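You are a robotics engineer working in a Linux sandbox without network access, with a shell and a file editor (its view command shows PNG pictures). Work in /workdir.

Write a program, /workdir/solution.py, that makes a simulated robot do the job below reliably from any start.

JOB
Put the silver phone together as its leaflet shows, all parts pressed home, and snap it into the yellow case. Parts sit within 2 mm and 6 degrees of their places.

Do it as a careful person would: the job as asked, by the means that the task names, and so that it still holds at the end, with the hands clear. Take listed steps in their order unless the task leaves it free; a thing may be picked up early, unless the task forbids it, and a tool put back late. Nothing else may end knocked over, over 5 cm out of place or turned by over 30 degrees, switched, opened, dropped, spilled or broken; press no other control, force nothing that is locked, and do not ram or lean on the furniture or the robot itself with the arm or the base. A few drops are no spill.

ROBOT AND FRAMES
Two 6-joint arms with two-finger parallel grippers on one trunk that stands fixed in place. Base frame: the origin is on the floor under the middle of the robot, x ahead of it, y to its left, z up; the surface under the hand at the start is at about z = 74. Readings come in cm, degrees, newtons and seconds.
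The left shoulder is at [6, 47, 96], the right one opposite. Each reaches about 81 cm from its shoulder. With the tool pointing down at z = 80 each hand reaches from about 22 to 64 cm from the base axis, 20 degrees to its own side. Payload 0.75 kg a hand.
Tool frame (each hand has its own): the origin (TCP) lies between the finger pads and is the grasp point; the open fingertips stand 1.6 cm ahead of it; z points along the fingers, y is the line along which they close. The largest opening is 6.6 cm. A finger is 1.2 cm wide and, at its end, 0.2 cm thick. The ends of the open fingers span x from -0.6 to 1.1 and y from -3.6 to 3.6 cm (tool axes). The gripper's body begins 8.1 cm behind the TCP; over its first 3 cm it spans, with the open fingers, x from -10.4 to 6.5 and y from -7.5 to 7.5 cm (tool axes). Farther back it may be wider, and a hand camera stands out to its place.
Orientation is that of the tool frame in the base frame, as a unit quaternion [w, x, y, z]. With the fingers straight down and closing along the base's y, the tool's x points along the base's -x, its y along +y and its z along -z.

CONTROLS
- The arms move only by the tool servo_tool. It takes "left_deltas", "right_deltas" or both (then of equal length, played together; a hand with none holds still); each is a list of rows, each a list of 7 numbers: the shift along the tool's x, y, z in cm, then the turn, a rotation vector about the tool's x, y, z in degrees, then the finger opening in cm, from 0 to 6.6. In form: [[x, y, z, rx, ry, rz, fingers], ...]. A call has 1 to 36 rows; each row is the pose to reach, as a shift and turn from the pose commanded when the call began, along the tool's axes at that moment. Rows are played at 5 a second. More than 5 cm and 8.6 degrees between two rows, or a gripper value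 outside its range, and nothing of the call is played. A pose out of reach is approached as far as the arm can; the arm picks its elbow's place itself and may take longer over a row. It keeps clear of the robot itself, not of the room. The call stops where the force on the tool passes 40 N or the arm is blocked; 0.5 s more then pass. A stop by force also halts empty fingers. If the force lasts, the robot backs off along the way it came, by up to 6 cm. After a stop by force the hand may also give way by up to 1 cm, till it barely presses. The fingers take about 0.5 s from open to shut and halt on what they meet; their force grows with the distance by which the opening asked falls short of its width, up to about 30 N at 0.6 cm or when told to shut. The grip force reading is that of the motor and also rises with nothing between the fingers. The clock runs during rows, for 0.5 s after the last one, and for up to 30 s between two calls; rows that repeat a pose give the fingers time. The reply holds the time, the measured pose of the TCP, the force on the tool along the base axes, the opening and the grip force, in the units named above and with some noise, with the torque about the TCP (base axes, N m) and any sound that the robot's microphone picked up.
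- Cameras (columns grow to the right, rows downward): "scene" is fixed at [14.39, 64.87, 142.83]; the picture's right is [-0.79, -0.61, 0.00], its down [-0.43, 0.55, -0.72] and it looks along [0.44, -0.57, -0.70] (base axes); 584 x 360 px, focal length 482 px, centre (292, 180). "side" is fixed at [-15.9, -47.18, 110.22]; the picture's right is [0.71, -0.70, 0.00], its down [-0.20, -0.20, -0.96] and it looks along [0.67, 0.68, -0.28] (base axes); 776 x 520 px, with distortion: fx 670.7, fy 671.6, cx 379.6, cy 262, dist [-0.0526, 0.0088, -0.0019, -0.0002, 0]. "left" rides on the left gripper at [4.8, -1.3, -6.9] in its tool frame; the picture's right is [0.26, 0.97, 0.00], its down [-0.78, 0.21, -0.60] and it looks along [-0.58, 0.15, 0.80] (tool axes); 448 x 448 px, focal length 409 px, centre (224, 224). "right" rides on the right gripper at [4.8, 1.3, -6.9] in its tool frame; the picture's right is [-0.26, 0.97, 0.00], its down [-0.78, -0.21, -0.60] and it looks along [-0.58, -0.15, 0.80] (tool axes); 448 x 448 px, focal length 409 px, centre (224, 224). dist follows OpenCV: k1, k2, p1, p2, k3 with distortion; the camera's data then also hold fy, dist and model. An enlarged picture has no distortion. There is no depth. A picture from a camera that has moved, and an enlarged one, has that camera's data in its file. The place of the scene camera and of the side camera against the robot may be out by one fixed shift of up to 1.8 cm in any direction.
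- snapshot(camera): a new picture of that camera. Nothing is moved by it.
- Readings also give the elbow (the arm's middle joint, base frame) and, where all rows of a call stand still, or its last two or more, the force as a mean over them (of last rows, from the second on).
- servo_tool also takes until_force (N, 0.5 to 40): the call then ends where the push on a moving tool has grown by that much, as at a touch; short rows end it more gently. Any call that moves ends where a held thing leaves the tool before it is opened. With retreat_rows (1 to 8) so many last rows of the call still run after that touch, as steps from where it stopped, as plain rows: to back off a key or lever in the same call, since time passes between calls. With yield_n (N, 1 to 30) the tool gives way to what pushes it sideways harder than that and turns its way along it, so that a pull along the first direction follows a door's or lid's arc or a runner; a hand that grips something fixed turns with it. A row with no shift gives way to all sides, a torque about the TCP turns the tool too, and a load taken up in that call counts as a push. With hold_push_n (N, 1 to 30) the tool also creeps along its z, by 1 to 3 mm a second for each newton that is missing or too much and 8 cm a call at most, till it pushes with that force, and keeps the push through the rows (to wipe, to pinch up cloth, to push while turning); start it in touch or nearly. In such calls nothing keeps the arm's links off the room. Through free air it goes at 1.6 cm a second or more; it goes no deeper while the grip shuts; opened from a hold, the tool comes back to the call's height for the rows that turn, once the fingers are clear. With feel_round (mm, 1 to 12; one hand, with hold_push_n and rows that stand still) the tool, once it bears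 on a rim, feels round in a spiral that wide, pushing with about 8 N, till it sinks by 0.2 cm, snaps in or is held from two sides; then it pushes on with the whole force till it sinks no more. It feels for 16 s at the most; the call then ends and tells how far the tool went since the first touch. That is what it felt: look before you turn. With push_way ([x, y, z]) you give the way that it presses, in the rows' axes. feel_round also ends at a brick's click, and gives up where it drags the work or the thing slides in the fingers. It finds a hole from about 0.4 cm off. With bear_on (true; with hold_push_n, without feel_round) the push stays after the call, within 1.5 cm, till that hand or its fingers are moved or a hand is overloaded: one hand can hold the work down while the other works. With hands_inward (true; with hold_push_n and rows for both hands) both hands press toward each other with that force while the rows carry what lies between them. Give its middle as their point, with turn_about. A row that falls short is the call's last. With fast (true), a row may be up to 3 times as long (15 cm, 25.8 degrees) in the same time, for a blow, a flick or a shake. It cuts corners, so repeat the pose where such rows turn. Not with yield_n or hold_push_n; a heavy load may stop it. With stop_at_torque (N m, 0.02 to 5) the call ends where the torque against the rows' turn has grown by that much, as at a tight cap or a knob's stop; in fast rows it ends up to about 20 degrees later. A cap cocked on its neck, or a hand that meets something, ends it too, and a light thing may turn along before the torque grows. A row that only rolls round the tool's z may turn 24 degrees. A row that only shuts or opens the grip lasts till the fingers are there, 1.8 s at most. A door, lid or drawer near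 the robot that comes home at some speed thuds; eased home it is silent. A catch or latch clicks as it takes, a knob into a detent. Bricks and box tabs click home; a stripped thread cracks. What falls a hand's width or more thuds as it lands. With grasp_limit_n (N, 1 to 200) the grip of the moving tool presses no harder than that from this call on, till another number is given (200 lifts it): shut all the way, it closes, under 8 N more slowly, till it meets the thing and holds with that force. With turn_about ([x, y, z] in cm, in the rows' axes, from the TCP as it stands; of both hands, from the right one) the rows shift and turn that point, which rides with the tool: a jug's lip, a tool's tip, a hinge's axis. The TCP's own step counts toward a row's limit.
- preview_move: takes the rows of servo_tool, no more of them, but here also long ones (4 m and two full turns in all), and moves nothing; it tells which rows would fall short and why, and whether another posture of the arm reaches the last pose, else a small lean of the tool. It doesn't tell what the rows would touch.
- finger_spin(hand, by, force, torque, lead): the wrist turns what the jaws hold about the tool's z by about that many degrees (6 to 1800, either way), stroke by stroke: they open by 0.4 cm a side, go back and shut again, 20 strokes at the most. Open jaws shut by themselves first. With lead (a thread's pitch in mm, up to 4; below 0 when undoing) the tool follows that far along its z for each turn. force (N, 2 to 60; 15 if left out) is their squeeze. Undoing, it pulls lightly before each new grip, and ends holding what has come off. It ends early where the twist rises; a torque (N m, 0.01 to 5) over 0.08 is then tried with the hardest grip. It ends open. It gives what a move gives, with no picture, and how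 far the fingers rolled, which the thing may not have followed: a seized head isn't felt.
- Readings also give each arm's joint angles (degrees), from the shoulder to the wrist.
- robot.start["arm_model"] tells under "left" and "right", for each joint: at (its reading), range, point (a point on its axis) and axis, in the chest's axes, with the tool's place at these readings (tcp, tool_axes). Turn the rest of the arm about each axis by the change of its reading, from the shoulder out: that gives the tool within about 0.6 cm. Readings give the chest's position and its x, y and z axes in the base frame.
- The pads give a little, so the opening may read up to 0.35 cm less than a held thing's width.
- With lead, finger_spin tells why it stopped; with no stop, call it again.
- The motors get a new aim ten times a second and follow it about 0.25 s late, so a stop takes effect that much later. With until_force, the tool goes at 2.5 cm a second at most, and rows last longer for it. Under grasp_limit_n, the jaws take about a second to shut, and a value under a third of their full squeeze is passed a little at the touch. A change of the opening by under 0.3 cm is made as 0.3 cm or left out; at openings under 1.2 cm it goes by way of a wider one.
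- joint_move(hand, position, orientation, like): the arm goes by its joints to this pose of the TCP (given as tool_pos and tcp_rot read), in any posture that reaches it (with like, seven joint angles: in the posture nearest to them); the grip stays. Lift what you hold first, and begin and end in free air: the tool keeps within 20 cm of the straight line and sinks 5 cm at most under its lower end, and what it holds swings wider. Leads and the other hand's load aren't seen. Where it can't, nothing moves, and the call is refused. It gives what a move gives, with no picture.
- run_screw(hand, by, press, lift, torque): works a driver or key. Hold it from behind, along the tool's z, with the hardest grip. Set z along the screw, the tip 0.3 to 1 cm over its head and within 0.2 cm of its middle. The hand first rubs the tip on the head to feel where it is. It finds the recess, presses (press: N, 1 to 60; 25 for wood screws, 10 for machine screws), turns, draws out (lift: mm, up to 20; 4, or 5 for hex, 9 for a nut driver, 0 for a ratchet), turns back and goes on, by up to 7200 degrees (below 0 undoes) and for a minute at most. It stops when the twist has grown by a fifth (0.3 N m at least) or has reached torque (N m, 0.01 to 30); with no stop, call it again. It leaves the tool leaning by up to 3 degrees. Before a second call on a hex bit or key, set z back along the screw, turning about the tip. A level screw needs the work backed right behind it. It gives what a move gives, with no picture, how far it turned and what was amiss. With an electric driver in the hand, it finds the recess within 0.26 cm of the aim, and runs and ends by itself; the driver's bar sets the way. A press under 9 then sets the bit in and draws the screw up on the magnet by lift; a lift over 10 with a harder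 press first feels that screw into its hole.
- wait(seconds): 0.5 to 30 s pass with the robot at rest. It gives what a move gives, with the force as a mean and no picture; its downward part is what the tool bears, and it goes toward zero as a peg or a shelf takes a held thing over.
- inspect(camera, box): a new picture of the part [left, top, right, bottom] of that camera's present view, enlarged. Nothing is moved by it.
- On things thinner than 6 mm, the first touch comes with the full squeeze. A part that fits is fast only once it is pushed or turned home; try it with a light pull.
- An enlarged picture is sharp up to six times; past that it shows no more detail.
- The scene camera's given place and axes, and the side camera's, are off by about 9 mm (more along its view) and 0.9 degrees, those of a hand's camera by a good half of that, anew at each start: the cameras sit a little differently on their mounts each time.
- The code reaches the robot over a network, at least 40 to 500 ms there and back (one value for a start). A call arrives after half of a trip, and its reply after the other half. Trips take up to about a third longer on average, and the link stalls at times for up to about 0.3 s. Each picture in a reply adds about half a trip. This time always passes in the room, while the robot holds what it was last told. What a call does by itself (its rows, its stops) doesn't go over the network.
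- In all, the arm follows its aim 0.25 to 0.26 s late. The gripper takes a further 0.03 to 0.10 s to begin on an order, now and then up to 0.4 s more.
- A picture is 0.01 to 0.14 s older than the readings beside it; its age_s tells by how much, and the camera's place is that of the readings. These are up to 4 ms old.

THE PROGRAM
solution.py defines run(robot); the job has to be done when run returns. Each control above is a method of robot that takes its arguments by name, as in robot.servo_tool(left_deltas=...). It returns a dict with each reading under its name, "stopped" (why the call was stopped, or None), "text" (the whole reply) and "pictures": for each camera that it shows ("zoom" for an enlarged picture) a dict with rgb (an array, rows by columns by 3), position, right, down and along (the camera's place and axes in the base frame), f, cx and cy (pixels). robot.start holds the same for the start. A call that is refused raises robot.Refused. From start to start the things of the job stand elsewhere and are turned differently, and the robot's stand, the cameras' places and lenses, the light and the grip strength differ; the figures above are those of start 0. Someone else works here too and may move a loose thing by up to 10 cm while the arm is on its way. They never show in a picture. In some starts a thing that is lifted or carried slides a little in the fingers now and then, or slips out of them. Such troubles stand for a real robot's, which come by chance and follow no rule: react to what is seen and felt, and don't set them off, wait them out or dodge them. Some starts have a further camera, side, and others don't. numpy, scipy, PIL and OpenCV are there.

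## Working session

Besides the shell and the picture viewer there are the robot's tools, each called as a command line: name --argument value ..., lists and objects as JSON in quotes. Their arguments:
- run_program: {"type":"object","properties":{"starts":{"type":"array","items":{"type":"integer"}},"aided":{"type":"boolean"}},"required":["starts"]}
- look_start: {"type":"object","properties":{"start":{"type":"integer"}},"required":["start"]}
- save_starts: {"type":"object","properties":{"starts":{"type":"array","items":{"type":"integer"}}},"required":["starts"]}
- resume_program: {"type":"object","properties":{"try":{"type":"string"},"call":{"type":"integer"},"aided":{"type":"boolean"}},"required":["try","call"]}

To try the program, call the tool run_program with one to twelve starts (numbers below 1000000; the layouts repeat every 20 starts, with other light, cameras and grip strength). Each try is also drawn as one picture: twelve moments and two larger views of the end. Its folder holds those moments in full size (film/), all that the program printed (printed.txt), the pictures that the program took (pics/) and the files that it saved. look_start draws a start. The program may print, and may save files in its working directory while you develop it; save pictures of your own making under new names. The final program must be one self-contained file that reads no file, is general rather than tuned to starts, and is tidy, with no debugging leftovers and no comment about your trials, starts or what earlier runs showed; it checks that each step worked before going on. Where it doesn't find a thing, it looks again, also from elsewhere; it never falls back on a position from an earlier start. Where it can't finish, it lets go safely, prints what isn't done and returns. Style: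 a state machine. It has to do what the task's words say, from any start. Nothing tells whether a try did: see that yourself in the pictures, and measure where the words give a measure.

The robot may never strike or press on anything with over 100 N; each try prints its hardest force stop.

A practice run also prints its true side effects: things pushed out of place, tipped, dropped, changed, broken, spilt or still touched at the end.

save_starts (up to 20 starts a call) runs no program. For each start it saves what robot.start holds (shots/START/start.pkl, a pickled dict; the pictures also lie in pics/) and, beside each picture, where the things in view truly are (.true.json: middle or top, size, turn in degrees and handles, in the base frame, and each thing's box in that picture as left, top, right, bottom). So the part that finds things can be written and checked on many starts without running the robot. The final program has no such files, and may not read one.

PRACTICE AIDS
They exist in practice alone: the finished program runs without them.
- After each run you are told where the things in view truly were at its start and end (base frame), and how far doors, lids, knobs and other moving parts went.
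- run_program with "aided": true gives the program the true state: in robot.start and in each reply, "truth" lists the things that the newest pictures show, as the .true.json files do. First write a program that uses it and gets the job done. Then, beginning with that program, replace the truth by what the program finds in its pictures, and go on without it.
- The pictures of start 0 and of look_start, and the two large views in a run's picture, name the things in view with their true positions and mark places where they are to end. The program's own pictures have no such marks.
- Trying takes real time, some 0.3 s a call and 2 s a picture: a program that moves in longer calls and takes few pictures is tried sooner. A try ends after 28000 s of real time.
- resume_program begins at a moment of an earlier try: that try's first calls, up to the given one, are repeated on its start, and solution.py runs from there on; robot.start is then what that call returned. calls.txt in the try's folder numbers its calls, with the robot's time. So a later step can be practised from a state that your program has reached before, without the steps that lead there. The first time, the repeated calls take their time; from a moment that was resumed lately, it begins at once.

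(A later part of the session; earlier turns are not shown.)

```bash
cd /workdir && wc -l src/*.py && cat rs.sh && cat tr.py && cat patch.py
```

```text
   70 src/a_geom.py
  262 src/b_vision.py
   61 src/c_fingers.py
  173 src/d_things.py
  239 src/e_arm.py
   61 src/f_map.py
   44 src/g_find.py
  273 src/h_bench.py
  163 src/i_plan.py
  268 src/j_job.py
 1614 total
#!/bin/bash
# usage: rs.sh key=value ...   (run=, call=, until=, state=, setbacks=, clock=)
python3 - "$@" <<'P'
import sys,json
d={}
for a in sys.argv[1:]:
    k,v=a.split('=',1); d[k]=int(v) if v.isdigit() else v
json.dump(d,open('/workdir/cfg.json','w')); print(d)
P
cat > /workdir/solution.py <<'P'
import sys; sys.path.insert(0,'/workdir')
import tr
def run(robot): tr.go(robot)
P
from dev import *
import dev,os,traceback
CFG=json.load(open('/workdir/cfg.json')) if os.path.exists('/workdir/cfg.json') else {}
LOG=[]; IMS=[]; LAB=[]
def log(*a):
    s=' '.join(str(x) for x in a); open('log.txt','a').write(s+'\n')
class Counted:
    def __init__(s,robot,n=0):
        s.robot,s.n,s.start,s.Refused=robot,n,robot.start,robot.Refused; s.truth={t['name']:t for t in robot.start.get('truth',[])}; s.clock=robot.start['clock']; s.pics=0; s.when={}
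    def __getattr__(s,k):
        f=getattr(s.robot,k)
        def g(**kw):
            s.n+=1
            try: r=f(**kw)
            except s.Refused as e: log('  [%d] refused'%s.n,e); raise
            s.clock=r.get('clock',s.clock); s.pics+=k in('snapshot','inspect'); s.last=r
            for t in r.get('truth',[]): s.truth[t['name']]=t; s.when[t['name']]=s.n
            if r.get('stopped'): log('  [%d] stopped:'%s.n,r['stopped'])
            for l in r.get('text','').split('\n'):
                if l.startswith('heard'): log('  [%d]'%s.n,l)
            return r
        return g
NAMES={'frame':'silver phone frame','case':'yellow phone case','logic':'green logic board','shield':'steel shield lid','earpiece':'earpiece speaker','camera':'camera module','charger':'blue charging board','motor':'vibration motor','speaker':'square loudspeaker','battery':'slim red battery','screen':'black touch screen'}
J=[None]
def true(thing):
    r=J[0].robot; t=r.truth.get(NAMES.get(thing.key)) or next((v for k,v in r.truth.items() if thing.key in k),None)
    return t
def tstr(thing):
    t=true(thing)
    return '' if not t else f"true {t['centre'][:2]} z{t['foot_top_z']} yaw {t['yaw']} tilt {t.get('tilt')}"
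def pstr(T): return f"({T[0,3]:.2f},{T[1,3]:.2f},{T[2,3]:.2f}) yaw {yaw_of(T):.1f} tilt {tilt_of(T):.1f}"
def show(im,label): IMS.append(im); LAB.append(f'{J[0].robot.n} {label}')
_note=Bench.note
def note(self,picture,thing,found,*a,**k):
    old=thing.T; T=_note(self,picture,thing,found,*a,**k)
    log(f'  [{J[0].robot.n}] see {thing.key} s{found.score:.2f} v{found.seen:.2f}',pstr(T),'' if old is None else f'moved {between(old,T)}',tstr(thing))
    if len(found.found)==len(thing.shape.top): show(draw(picture,thing.shape,found.T,found.found,False,400),thing.key)
    else: show(draw(picture,thing.shape,found.T,None,False,400),thing.key)
    return T
Bench.note=note
_hunt=dev.hunt; LAST=[None]
def hunt(picture,thing,*a,**k):
    f=_hunt(picture,thing,*a,**k); LAST[0]=(picture,k.get('shape') or thing.shape,f); return f
dev.hunt=hunt
_measure=Bench.measure
def measure(self,arm,thing,*a,**k):
    try: return _measure(self,arm,thing,*a,**k)
    except Lost:
        p,sh,f=LAST[0]; log('  measure failed',thing.key,[(round(x.score,2),round(x.seen,2)) for x in f],tstr(thing))
        show(draw(p,sh,f[0].T,f[0].found,False,400) if f else p.rgb.astype(np.uint8),'LOST '+thing.key); raise
Bench.measure=measure
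_follow=Bench.follow
def follow(self,arm,thing,T,*a,**k):
    RF.clear(); R=_follow(self,arm,thing,T,*a,**k); p,sh,f=RF[0]; show(draw(p,sh,f.T,f.found,False,400),'follow '+thing.key)
    log(f'  [{arm.robot.n}] follow {thing.key} s{f.score:.2f} v{f.seen:.2f}',between(T,R)); return R
Bench.follow=follow
_refine=dev.refine; RF=[]
def refine(picture,shape,*a,**k):
    f=_refine(picture,shape,*a,**k); RF.append((picture,shape,f)); del RF[:-12]; return f
dev.refine=refine
_lal=Job.look_at_load
def look_at_load(self,*a,**k):
    old=self.arm.held; RF.clear()
    try: return _lal(self,*a,**k)
    finally:
        if RF:
            p,sh,f=max(RF,key=lambda r:r[2].merit); show(draw(p,sh,f.T,f.found,False,400),'held')
            log(f'  [{self.robot.n}] held s{f.score:.2f} v{f.seen:.2f} moved',between(old,self.arm.held),'opening',self.arm.opening,pstr(self.arm.hand@self.arm.held),tstr(self.arm.load))
Job.look_at_load=look_at_load
_ease=Arm.ease
def ease(self,hand,across,upward,point=(0,0,0),*a,**k):
    n=self.robot.n; m=lambda:np.r_[carry(hand,point)-carry(self.hand,point),between(self.hand,hand)[5]]; m0=m()
    r=_ease(self,hand,across,upward,point,*a,**k); log(f'  [{self.robot.n}] ease {self.robot.n-n} calls',m0,'->',m(),r); return r
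Arm.ease=ease
_bear=Arm.bear_down
def bear_down(self,course):
    r=_bear(self,course); hand,force=course[-1]; log(f'  [{self.robot.n}] bear {force}',self.hand[:3,3]-hand[:3,3],'low %.2f'%(r-hand[2,3]),REC[-2]['force']); return r
Arm.bear_down=bear_down
_play=Arm.play; REC=[]
def play(self,aims,grip=None,**o):
    q0,t0,A=self.q,self.clock,self.solve(self.aim,self.q); aims=list(aims); Q=[]
    for T in aims: Q.append(self.solve(T,Q[-1] if Q else A))
    try: return _play(self,aims,grip,**o)
    finally:
        l=self.robot.last
        REC.append(dict(n=self.robot.n,side=self.side,t0=t0,t=self.clock,q0=q0,q=self.q,aim0=A,aims=np.array(Q),raw=np.array(l[self.side+'_joint angles'])[JOINTS],force=self.force,torque=np.array(l[self.side+'_torque']),load=self.load and self.load.key,who=sys._getframe(1).f_code.co_name,J=self.chain(self.q)[1],tool=self.tool))
Arm.play=play
def attach(job,r):
    job.robot=r
    for a in job.bench.arms: a.robot=r
def flush(name):
    if IMS:
        sheet(IMS,name+'.jpg',min(4,len(IMS)),400,LAB); IMS.clear(); LAB.clear()
class Stop(Exception): pass
def traced(name):
    f=getattr(Job,name)
    def g(self):
        r=self.robot; attach(self,None)
        pickle.dump((self,name,r.truth),open(f'ck_{r.n}.pkl','wb')) if r.n!=getattr(r,'saved',-1) else None
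        r.saved=r.n; attach(self,r)
        key=self.steps[0].key if self.steps else '-'
        if CFG.get('until')==f'{name} {key}' or CFG.get('until')==key or r.clock>CFG.get('clock',1e9) or self.setbacks>=CFG.get('setbacks',99): raise Stop
        log(f'[{r.n}] t={r.clock:.0f} {name.upper()} {key}'); t=time.process_time(); n=r.n
        try: return f(self)
        except (Trouble,r.Refused) as e: log('  TROUBLE',e); print(f'[{r.n}] {name} {key}:',end=' '); raise
        finally:
            flush(f's{n:04d}_{name}_{key}')
            if name=='choose' and self.plan:
                p=self.plan; log(f'  plan {p.thing.key} {p.arm.side} turn {yaw_of(p.grasp.hand@DOWN):.0f} at {p.grasp.hand[:3,3]} lean {p.grasp.lean} cost {p.cost:.2f}','seat' if p.site is None else 'site '+pstr(p.site),f'cpu {time.process_time()-t:.1f}')
    g.__name__=name; g.plain=f; setattr(Job,name,g)
for _n in CFG.get('states','survey choose size_up grasp lower check press next_step back_off give_up finish').split():
    if hasattr(Job,_n): traced(_n)
def go(robot):
    if CFG.get('run'):
        job,name,truth=pickle.load(open(f"/workdir/runs/{CFG['run']}/ck_{CFG['call']}.pkl",'rb')); r=Counted(robot,CFG['call']); r.truth={**truth,**r.truth}; attach(job,r)
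        state=getattr(job,CFG.get('state') or name)
        if os.path.exists('/workdir/patch.py'): exec(open('/workdir/patch.py').read(),{**globals(),'job':job})
    else: r=Counted(robot); job=Job(r); state=None
    J[0]=job
    try: job.run(state)
    except Stop: print('stopped by cfg')
    except Exception: traceback.print_exc(); flush('crash')
    pickle.dump(REC,open('rec.pkl','wb'))
    print('calls',r.n,'pics',r.pics,'clock',round(r.clock))
for a in job.bench.arms:
    if not hasattr(a,'snapped'): a.snapped=False
for k,v in dict(pressings=0,flush=False,seat=None,off=None).items():
    if not hasattr(job,k): setattr(job,k,v)
for t in job.bench.parts+[job.bench.frame]:
    if not hasattr(t,'snaps'): t.snaps=True
job.bench.parts[-1].belongs(job.bench.frame,(0,0,0.54),0.17)
```

```bash
cd /workdir && cat src/a_geom.py src/d_things.py src/e_arm.py
```

```text
import copy
import itertools
import math
from dataclasses import dataclass, replace

import cv2
import numpy as np
from scipy.optimize import least_squares
from scipy.spatial.transform import Rotation


# ---------------------------------------------------------------- rigid motions (cm, degrees)

def pose(position=(0, 0, 0), turn=None):
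    T = np.eye(4)
    T[:3, 3] = position
    if turn is not None:
        T[:3, :3] = turn
    return T


def inv(T):
    return pose(-T[:3, :3].T @ T[:3, 3], T[:3, :3].T)


def rot(vector):
    return cv2.Rodrigues(np.radians(np.asarray(vector, float)))[0]


def rotvec(R):
    return Rotation.from_matrix(R[:3, :3]).as_rotvec(degrees=True)


def flat(x, y, z, yaw):
    return pose((x, y, z), rot([0, 0, yaw]))


def yaw_of(T):
    return math.degrees(math.atan2(T[1, 0] - T[0, 1], T[0, 0] + T[1, 1]))


def tilt_of(T):
    return math.degrees(math.acos(np.clip(T[2, 2], -1, 1)))


def wrap(angle):
    return (angle + 180) % 360 - 180


def carry(T, points):
    return np.asarray(points, float) @ T[:3, :3].T + T[:3, 3]


def nudge(T, step):
    """T shifted and turned along its own axes."""
    return T @ pose(step[:3], rot(step[3:]))


def between(A, B):
    """The shift and turn, along A's axes, that lead from A to B."""
    D = inv(A) @ B
    return np.r_[D[:3, 3], rotvec(D)]


def raised(T, height):
    return pose((0, 0, height)) @ T


def norm(v):
    return float(np.linalg.norm(v))


# ---------------------------------------------------------------- the things of the job
# Each thing's origin is the middle of its underside. Once put together, all have their axes alike.

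TABLE = 74.0
BOARD_TOP, RISER_TOP = 0.47, 1.3            # parts lie ready on foam risers, which stand on two boards
FLOOR, RIB, RIM = 0.107, 0.337, 0.626       # heights within the frame
CASE_FLOOR, CASE_WALL = 0.15, 0.86
DOWN = pose(turn=np.diag([-1.0, 1, -1]))    # a hand that points down
OPEN = 6.6

POCKETS = {
    "camera": (-5.151, 1.252, 1.768, 2.271), "earpiece": (-5.150, -1.248, 1.467, 2.170),
    "logic": (-2.901, 0, 2.267, 5.069), "battery": (1.293, 0, 5.762, 5.068), "speaker": (5.191, 1.530, 1.667, 1.708),
    "charger": (5.189, -0.231, 1.664, 1.526), "motor": (5.190, -1.761, 1.664, 1.224),
}


@dataclass
class Grasp:
    hand: np.ndarray        # in the thing's axes
    width: float
    opening: float          # of the jaws on their way down
    lean: float
    cost: float


def grasps(size, turns, depths, shifts=(0,), wall=None, drawback=0):
    """Ways to take a thing between the fingertips: across its whole width, or by one wall that thick."""
    for turn, depth, shift, lean in itertools.product(turns, depths, shifts, (0, 12, -12, 24, -24, 35, -35)):
        width = size[1 if turn % 180 == 0 else 0]
        for side in (0,) if wall is None else (-1, 1):
            place = (shift, side * (width - (wall or 0)) / 2, depth + 0.3 * abs(math.sin(math.radians(lean))))
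            hand = flat(0, 0, 0, turn) @ pose(place, rot([0, lean, 0])) @ DOWN
            cost = drawback + 0.06 * abs(lean) + 0.25 * abs(shift) + 1.5 * depths.index(depth)
            for room, extra in ((1.4, 0), (0.7, 0.4)):
                yield Grasp(hand, wall or width, min(OPEN, (wall or width) + room), lean, cost + extra)


def block(corners, low, high):
    return [[*corners.min(0), low], [*corners.max(0), high]]


def walls(sx, sy, thick, height):
    x, y = sx / 2, sy / 2
    return [[[-x, -y, 0], [x, thick - y, height]], [[-x, y - thick, 0], [x, y, height]],
            [[-x, -y, 0], [thick - x, y, height]], [[x - thick, -y, 0], [x, y, height]]]


class Thing:
    """How a thing looks (outlines, blocks), what room it takes (solids), how it is held and where it belongs."""

    def __init__(self, key, name, size, outlines, spacing, blocks=(), solids=None, turns=360):
        self.key, self.name, self.size, self.turns = key, name, np.array(size), turns
        self.outlines, self.blocks, self.spacing = outlines, list(blocks), spacing
        self.shape = Shape(outlines, spacing, blocks)
        self.solids = solids or [block(box(0, 0, *size[:2]), 0, size[2])]
        self.grasps, self.squeeze, self.snaps = [], 10, True
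        self.base, self.seat, self.drop = None, None, 0.0
        self.T, self.lost, self.level = None, True, False

    def belongs(self, base, place, drop):
        """Its seat in another thing, and the least height over that seat from which it is let go."""
        self.base, self.seat, self.drop = base, pose(place), drop

    @property
    def wide(self):
        return self.size.max() > 10

    def corners(self, grow=0.0):
        x, y, h = self.size[0] / 2 + grow, self.size[1] / 2 + grow, self.size[2]
        return np.array([(a, b, c) for c in (0, h) for a, b in [(x, y), (-x, y), (-x, -y), (x, -y)]])

    def footprint(self, grow=0.0, T=None):
        return carry(self.T if T is None else T, self.corners(grow)[:4])[:, :2].astype(np.float32)

    def outlines_beside(self, part):
        """Those that still show with this part in its seat."""
        return [o for o in self.outlines if part.key not in (o.tag, "screen")]

    def take_in(self, part):
        """From now on the part is a piece of this thing."""
        x, y, z = part.seat[:3, 3]
        added = part.outlines if part.size.max() > 5.5 else part.outlines[1:]
        self.outlines = self.outlines_beside(part) + [
            replace(o, corners=o.corners + (x, y), z=o.z + z, foot=o.foot and o.foot + z) for o in added]
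        self.shape = Shape(self.outlines, self.spacing, self.blocks)
        self.solids = self.solids + list(np.array(part.solids) + (x, y, z))
        self.size[2] = max(self.size[2], z + part.size[2])
        self.grasps = [grasp for grasp in self.grasps if grasp.width > 1]       # now too heavy to be held by one wall


def make_board():
    return Thing("board", "parts board", (17, 17, BOARD_TOP), [Outline(box(0, 0, 17, 17, 0.4), BOARD_TOP, "light")], 0.4, turns=90)


def make_riser(size):
    """The foam under a part of this size."""
    sx, sy, height = size[0] - 0.5, size[1] - 0.5, RISER_TOP - BOARD_TOP
    return Thing("riser", "riser", (sx, sy, height), [Outline(box(0, 0, sx, sy), height, "red", 0)], 0.2, turns=180)


def make_case():
    outlines = [Outline(box(0, 0, 13.23, 6.41, 1.1), CASE_WALL, "yellow", 0.08),
                Outline(box(-5.147, 1.184, 1.757, 1.809, 0.1), CASE_FLOOR, "blue", 0, True, "frame")]
    solids = walls(13.3, 6.42, 0.22, CASE_WALL) + [block(box(0, 0, 13.3, 6.42), 0, CASE_FLOOR)]
    case = Thing("case", "yellow case", (13.3, 6.42, CASE_WALL), outlines, 0.2, walls(13.1, 6.3, 0.15, 0.8), solids)
    case.grasps = [*grasps(case.size, (0, 180), (0.4,), (0, -2, 2, -4, 4), 0.2), *grasps(case.size, (90, 270), (0.4,), wall=0.2)]
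    case.squeeze = 20
    return case


def make_frame(case):
    outlines = [Outline(box(*place), RIB, "light", FLOOR, True, key) for key, place in POCKETS.items()]
    outlines += [Outline(box(-2.901, 0, 1.206, 3.008), FLOOR, "warm", tag="logic"),
                 Outline(disc(-5.150, 1.252, 0.606), FLOOR, "dark", tag="camera"),
                 Outline(box(0, 0, 12.46, 5.56, 0.75), RIM, "dark"),
                 Outline(box(0, 0, 12.78, 5.885, 0.9), RIM, "warm", weight=0.5)]
    rim = walls(12.78, 5.885, 0.16, RIM)
    frame = Thing("frame", "phone", (12.78, 5.885, RIM), outlines, 0.15, rim, rim + [block(box(0, 0, 12.78, 5.885), 0, RIB)])
    frame.grasps = [*grasps(frame.size, (0, 180), (0.2,), (0, -1.2, 1.2, -2.4, 2.4)), *grasps(frame.size, (0, 180), (0.38,), (0.6,), 0.16, 6)]
    frame.squeeze = 22
    frame.belongs(case, (0, 0, CASE_FLOOR), CASE_WALL - CASE_FLOOR + 0.03)
    return frame


def make_parts(frame):
    """The parts, in the leaflet's order."""
    def part(key, name, size, outlines, spacing=0.07, raised=(), turns=360, depths=(0.12,), shifts=(0,)):
        blocks = [block(outlines[k].corners, outlines[0].z, outlines[k].z) for k in raised]
        thing = Thing(key, name, size, outlines, spacing, blocks, turns=turns)
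        thing.grasps = list(grasps(size, (0, 180) if size[0] > OPEN else (0, 90, 180, 270), depths, shifts))
        if key in POCKETS:
            thing.belongs(frame, (*POCKETS[key][:2], FLOOR), RIB - FLOOR + 0.05)
        return thing

    thin = (-0.08, 0.0)
    logic = part("logic", "logic board", (2.2, 5.0, 0.29), [
        Outline(box(0, 0, 2.202, 5.004, 0.1), 0.087, "green", 0.05), Outline(box(0, 1.555, 1.815, 1.512), 0.284, "light"),
        Outline(box(-0.403, -0.095, 0.903, 1.295), 0.29, "dark", 0.087, tag="shield", weight=0.3),
        Outline(box(0.601, -0.097, 0.418, 1.315), 0.287, "warm", tag="shield"),
        Outline(box(0.101, -1.951, 1.324, 0.817), 0.278, "red")], 0.1, (1, 2, 3, 4), depths=thin)
    shield = part("shield", "shield lid", (1.9, 1.67, 0.11), [
        Outline(box(0, 0, 1.893, 1.668, 0.15), 0.106, "any", 0.05), Outline(box(-0.468, 0, 0.296, 0.9), 0.21, "yellow", 0.106),
        Outline(box(0.348, 0, 0.875, 0.89), 0.375, "any")], raised=(1, 2), depths=thin)
    earpiece = part("earpiece", "earpiece", (1.4, 2.1, 0.37), [
        Outline(box(0, 0, 1.404, 2.105, 0.1), 0.341, "dark", 0.05), Outline(box(0, 0, 0.614, 1.414), 0.376, "light"),
        Outline(box(0, 0, 0.305, 1.106), 0.376, "dark")], turns=180)
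    camera = part("camera", "camera module", (1.7, 2.2, 0.42), [
        Outline(box(0, 0, 1.694, 2.192, 0.1), 0.401, "any", 0.05), Outline(box(0.381, 0, 0.865, 0.905), 0.43, "warm"),
        Outline(box(0.6, 0, 0.302, 0.996), 0.431, "dark")])
    charger = part("charger", "charging board", (1.6, 1.46, 0.39), [
        Outline(box(0, 0, 1.605, 1.459, 0.1), 0.096, "blue", 0.05), Outline(box(-0.451, 0, 0.31, 0.92), 0.222, "yellow", 0.096),
        Outline(box(0.351, 0, 0.86, 0.893), 0.396, "warm")], raised=(1, 2), depths=thin)
    charger.solids = [block(box(0, 0, 1.6, 1.46), 0, 0.1), block(box(0.08, 0, 1.4, 0.92), 0, 0.39)]
    motor = part("motor", "vibration motor", (1.6, 1.165, 0.37), [
        Outline(box(0, 0, 1.603, 1.166, 0.1), 0.355, "warm", 0.05), Outline(box(0, 0, 1.018, 0.617), 0.376, "blue")], turns=180)
    speaker = part("speaker", "loudspeaker", (1.6, 1.64, 0.4), [
        Outline(box(0, 0, 1.601, 1.643, 0.1), 0.378, "dark", 0.05), Outline(disc(0, 0, 0.614), 0.411, "light"),
        Outline(disc(0, 0, 0.319)[::2], 0.411, "dark")], turns=180)
    battery = part("battery", "battery", (5.69, 4.99, 0.41), [
        Outline(box(0, 0, 5.69, 4.99, 0.12), 0.413, "red", 0.056), Outline(box(2.353, 0, 0.812, 4.804), 0.413, "green"),
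        Outline(box(2.405, -1.207, 0.379, 1.087), 0.413, "dark")], 0.15, depths=(0.12, 0.22), shifts=(0, -0.8, 0.8, -1.6, 1.6))
    screen = part("screen", "screen", (12.64, 5.744, 0.305), [
        Outline(box(0, 0, 12.64, 5.744, 0.8), 0.305, "any", 0.144),
        Outline(np.array([(-5.829, -1.158), (-5.829, -2.594), (-4.331, -2.594)]), 0.305, "yellow"),
        Outline(box(-6.003, 0, 0.213, 1.34, 0.08), 0.305, "light")], 0.15, depths=(0.03,), shifts=(0, -1.2, 1.2, -2.4, 2.4))
    shield.belongs(frame, (-2.9, -0.1, 0.39), 0.1)
    screen.belongs(frame, (0, 0, 0.54), 0.17)
    battery.squeeze = screen.squeeze = 16
    earpiece.snaps = motor.snaps = speaker.snaps = False
    return [logic, shield, earpiece, camera, charger, motor, speaker, battery, screen]


# ---------------------------------------------------------------- an arm

JOINTS = [0, 1, 3, 4, 5, 6]     # waist, shoulder, elbow, forearm roll, wrist pitch and roll among the readings
STIFFNESS = np.array([430, 430, 520, 700, 700, 700])    # N cm for each degree that a joint is short of its aim
SAG = np.array([[0, -0.07, -0.22, 0, -0.03, 0], [0, -0.0284, 0, 0, 0, 0]])          # degrees by which a joint's aim must lead it
FRICTION = np.array([[0.15, 0.42, 0.42, 0.18, 0.29, 0.23], [0, 0.0153, 0, 0, 0, 0]])    # and more to move it; fixed and for each cm of reach
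NIMBLE = np.array([0.17, 0.15, 0.15, 0.35, 0.35, 1.5])      # how freely each joint is used for the last millimetres
URGE = np.array([1.0, 0.95, 0.8, 0.9, 0.8, 0.6])            # the share of its friction by which it is then led
SLIGHT = np.array([0.04, 0.07, 0.07, 0.08, 0.11, 0.12])     # and the step under which that share is less
TRUNK_FRONT, TRUNK_TOP = 17.3, 92       # the robot keeps these points of its gripper (tool axes) out of its trunk
GRIPPER = np.array([(x, y * side, z) for side in (1, -1) for x, y, z in
                    [(6.4, 3, -8.9), (2.5, 8, -8.9), (-2.5, 8, -8.9), (-6.2, 3, -8.9), (-10.4, 2, -15)]])


def off_trunk(tool):
    points = carry(tool, GRIPPER)
    return np.maximum(points[:, 0] - TRUNK_FRONT, points[:, 2] - TRUNK_TOP).min()


class Trouble(Exception):
    """A step can't go on as planned."""


class Arm:
    """One arm. 'hand' is where the fingertips truly are: the readings, mended by what the camera has shown."""

    def __init__(self, robot, side):
        self.robot, self.side = robot, side
        start, model = robot.start, robot.start["arm_model"][side]
        chest = pose(start["chest position"], np.array(start["chest axes"]).T)
        axes = np.array(model["axis"])[JOINTS] @ chest[:3, :3].T
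        self.axes = axes / np.linalg.norm(axes, axis=1, keepdims=True)
        self.pivots = carry(chest, np.array(model["point"])[JOINTS])
        self.shoulder = self.pivots[1]
        self.home, self.limits = np.array(model["at"])[JOINTS], np.array(model["range"])[JOINTS]
        self.home_tool = self.tool_of(start)
        self.errors = np.zeros(15)      # of the joints' zeros, of the fingertips' place on the wrist and of the shoulder's place
        self.q = self.home
        self.read(start)
        self.aim, self.aim_known, self.grip, self.parked = self.tool, False, OPEN, False
        self.berth = flat(26, math.copysign(34, self.shoulder[1]), 100, 0) @ DOWN       # where it waits
        self.snapped = False        # whether a snap was heard while this arm moved
        self.load, self.held = None, None       # the thing between the fingers, and its pose in the hand's axes
        picture = Picture(start["pictures"][side])
        self.given_mount = inv(self.tool) @ picture.given
        self.lens = picture
        self.mount = inv(find_mount(picture, self.opening, inv(TIP) @ self.given_mount).T)

    # Readings and geometry.

    def tool_of(self, reply):
        w, x, y, z = reply[self.side + "_tcp_rot"]
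        return pose(reply[self.side + "_tool_pos"], Rotation.from_quat([x, y, z, w]).as_matrix())

    def read(self, reply):
        self.tool, self.clock = self.tool_of(reply), reply["clock"]
        self.q = self.solve(self.tool, np.array(reply[self.side + "_joint angles"])[JOINTS])
        self.opening = reply[self.side + "_grip_width"]
        self.force = np.array(reply[self.side + "_wrist_force"])

    def chain(self, q):
        """The tool's pose at these joint angles, and its change with each of them."""
        T, axes, pivots = np.eye(4), [], []
        for axis, pivot, angle in zip(self.axes, self.pivots, q - self.home):
            axes.append(T[:3, :3] @ axis)
            pivots.append(carry(T, pivot))
            R = rot(axis * angle)
            T = T @ pose(pivot - R @ pivot, R)
        T = T @ self.home_tool
        return T, np.c_[np.radians(np.cross(axes, T[:3, 3] - pivots)), axes].T

    def solve(self, tool, q):
        for _ in range(25):
            T, J = self.chain(q)
            miss = np.r_[tool[:3, 3] - T[:3, 3], rotvec(tool @ inv(T))]
            if norm(miss) < 1e-4:
                break
            step = np.linalg.solve(J.T @ J + 1e-6 * np.eye(6), J.T @ miss)
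            q = q + step * min(1, 20 / np.abs(step).max())
        return q

    def hand_at(self, q, errors=None):
        errors = self.errors if errors is None else errors
        return pose(errors[12:]) @ nudge(self.chain(q + errors[:6])[0] @ TIP, errors[6:12])

    @property
    def hand(self):
        return self.hand_at(self.q)

    def levers(self, point):
        """How far this point, riding on the hand, moves for a degree of each joint."""
        tool, J = self.chain(self.q + self.errors[:6])
        return J[:3] + np.radians(np.cross(J[3:].T, point - self.errors[12:] - tool[:3, 3])).T

    def stretch(self, hand):
        """How far the wrist is from the shoulder with the fingertips there."""
        return norm(carry(hand, (0, 0, -21.6)) - self.shoulder)

    def bearing(self, point):
        return math.degrees(math.atan2(point[1] - self.shoulder[1], point[0] - self.shoulder[0]))

    def angles_for(self, hand, spare=0.0):
        """The joint readings that put the fingertips there with so many degrees to spare, or None."""
        if self.stretch(hand) > 62:
            return None
        tool = pose(-self.errors[12:]) @ hand @ inv(nudge(TIP, self.errors[6:12]))
        q = np.array([self.home[0], 25, 85, 0, 70, self.home[5]])
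        q[0] += wrap(self.bearing(carry(hand, (0, 0, -21.6))) - self.bearing(self.chain(q)[0][:3, 3])) * self.axes[0, 2]
        T, J = self.chain(q)
        q[5] += yaw_of(tool @ inv(T)) * np.sign(J[5, 5])
        q = self.solve(tool, q)
        if norm(between(self.chain(q)[0], tool)) > 0.01:
            return None
        q = wrap(q - self.errors[:6])
        room = np.minimum(q - self.limits[:, 0], self.limits[:, 1] - q).min()
        free = room > 2 + spare / 2 and q[2] > 18 + spare and q[4] > 8 + spare / 2
        return q if free and off_trunk(self.chain(q)[0]) > 0.4 + spare / 15 else None

    # Moves.

    def play(self, aims, grip=None, **options):
        """Sends the tool through these commanded poses."""
        self.grip = self.grip if grip is None else float(np.clip(grip, 0, OPEN))
        path = [self.aim]
        for aim in aims:
            last, step = path[-1], between(path[-1], aim)
            count = max(1, math.ceil(norm(step[:3]) / 4.7), math.ceil(norm(step[3:]) / 8.2))
            path += [nudge(last, step * k / count) for k in range(1, count + 1)]
        for first in range(1, len(path), 20):
            part = path[first:first + 20]
            rows = [[*map(float, between(self.aim, T)), self.grip] for T in part]
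            reply = self.robot.servo_tool(**{self.side + "_deltas": rows}, **options)
            self.read(reply)
            self.aim = part[-1]
            self.snapped |= any(line.startswith("heard") and "snap" in line for line in reply["text"].splitlines())
            if reply["stopped"] or "as far as the arm can" in reply["text"]:
                self.aim, self.aim_known = self.tool, False
                raise Trouble(reply["stopped"] or "the " + self.side + " arm fell short")

    def command(self, q, way=0):
        """The pose to command for these joint angles, with each joint led by that share of its friction."""
        reach = (1, norm((carry(self.chain(q)[0], (0, 0, -20)) - self.shoulder)[:2]))
        return self.chain(q + reach @ SAG + way * (reach @ FRICTION))[0]

    def swing(self, hand):
        """Goes there by the joints, through free air. The commanded pose is known afterwards."""
        self.aim = self.command(self.angles_for(hand))
        x, y, z, w = Rotation.from_matrix(self.aim[:3, :3]).as_quat().tolist()
        self.read(self.robot.joint_move(hand=self.side, position=self.aim[:3, 3].tolist(), orientation=[w, x, y, z],
                                        like=self.robot.start[self.side + "_joint angles"]))
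        self.aim_known = True

    def glide(self, hand, grip=None, stride=4.0):
        """Takes the fingertips there along a straight line, and leaves the joints at rest."""
        goal = self.angles_for(hand)
        if goal is None:
            raise Trouble("the " + self.side + " arm can't reach that far")
        start, (A, B) = self.q, (self.tool, self.chain(goal)[0])
        count = max(1, math.ceil(norm(B[:3, 3] - A[:3, 3]) / stride), math.ceil(np.abs(goal - start).max() / 7))
        path = [start]
        for t in np.arange(1, count + 1) / count:
            q = start + t * (goal - start)
            tool = pose(A[:3, 3] + t * (B[:3, 3] - A[:3, 3]), self.chain(q)[0][:3, :3])
            while t < 1 and off_trunk(tool) < 0.6:
                tool[0, 3] += 0.2
            straight = self.solve(tool, q)
            path.append(straight if np.abs(straight - q).max() < 30 and straight[2] > 15 else q)
        ways = np.clip(np.diff(path, axis=0) / 0.1, -1, 1)
        aims = [self.command(q, way) for q, way in zip(path[1:], ways)]
        self.play(aims + [self.command(goal, 0.9 * ways[-1])] * (1 if stride < 2 else 2) + [self.command(goal)], grip)

    def ease(self, hand, across, upward, point=(0, 0, 0), turn=1.0, tries=20):
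        """Eases a point of the hand to its place in this pose, to within so many cm and degrees.

        Gives how far it dipped below that place on the way, or infinity if it didn't get there."""
        trim, dip = np.zeros(6), 0.0
        for _ in range(tries):
            here = carry(self.hand, point)
            miss, twist = carry(hand, point) - here, rotvec(hand @ inv(self.hand))
            dip = max(dip, miss[2])
            if norm(miss[:2]) < across and abs(miss[2]) < upward and abs(twist[2]) < turn:
                return dip
            scale = np.array([0.05, 0.05, 0.05, 0.5, 0.5, 0.3])
            effects = np.r_[self.levers(here), self.chain(self.q)[1][3:]] / scale[:, None]
            step = np.linalg.lstsq(np.r_[effects, np.diag(1 / NIMBLE)], np.r_[np.r_[miss, twist] / scale, np.zeros(6)], rcond=None)[0]
            goal, lead = self.q + step, URGE * np.clip(step / SLIGHT, -1, 1)
            # The arm ignores very small changes of its command, so the shoulder's aim is first moved within its friction.
            wake = np.r_[lead[0], lead[1] - math.copysign(0.35, lead[1]), lead[2:]]
            self.play([self.command(goal + trim, way) for way in (wake, lead, lead, 0)])
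            trim = np.clip(trim + 0.6 * (goal - self.q), -1.5, 1.5)
        return math.inf

    def jaws(self, grip, **options):
        self.play([self.aim] * 2, grip, **options)

    def bear_down(self, course):
        """Presses straight down, with the fingertips at each of these poses and with each force in turn, and eases off again.

        Gives the height of the fingertips at the hardest push."""
        aims = []
        for hand, force in course:
            q = self.angles_for(hand)
            lead = np.degrees(self.levers(hand[:3, 3]).T @ (0, 0, -force)) / STIFFNESS
            aims.append(self.command(q + lead, np.clip((q + lead - self.q) / 0.4, -1, 1)))
        self.play(aims + aims[-1:] * 2)
        low = self.hand[2, 3]
        self.play([self.command(q + share * lead) for share in (0.6, 0.3, 0)])
        return low

    # Pictures.

    def look(self, points=None):
        """A picture of the hand's camera, enlarged round these points (base frame) if any are given."""
        if points is None:
            picture = Picture(self.robot.snapshot(camera=self.side)["pictures"][self.side])
        else:
            size = len(self.lens.rgb)
            pixels = self.lens.project(carry(inv(self.hand @ self.mount), points)).clip(0, size)
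            half = int(np.clip(np.ptp(pixels, axis=0).max() / 2 + 12, size / 12 + 1, size / 2))
            u, v = np.clip((pixels.min(0) + pixels.max(0)) / 2, half, size - half).astype(int).tolist()
            reply = self.robot.inspect(camera=self.side, box=[u - half, v - half, u + half, v + half])
            picture = Picture(reply["pictures"]["zoom"])
        return self.adopt(picture)

    def adopt(self, picture):
        picture.arm, picture.q = self, self.solve(picture.given @ inv(self.given_mount), self.q)
        cover_fingers(picture, self.mount, self.opening)
        return picture

    def viewpoint(self, point, distance, swing=0.0):
        """A pose of the hand from which its camera looks at this point, as nearly from above as the arm allows."""
        for lean in (14, 7, 0, -10, -20, -30):
            hand = flat(0, 0, 0, self.bearing(point) + swing) @ pose(turn=rot([0, lean, 0])) @ DOWN
            hand[:3, 3] = point - carry(hand @ self.mount, (0, 0, distance))
            if self.angles_for(hand, 10) is not None:
                return hand
        return None
```

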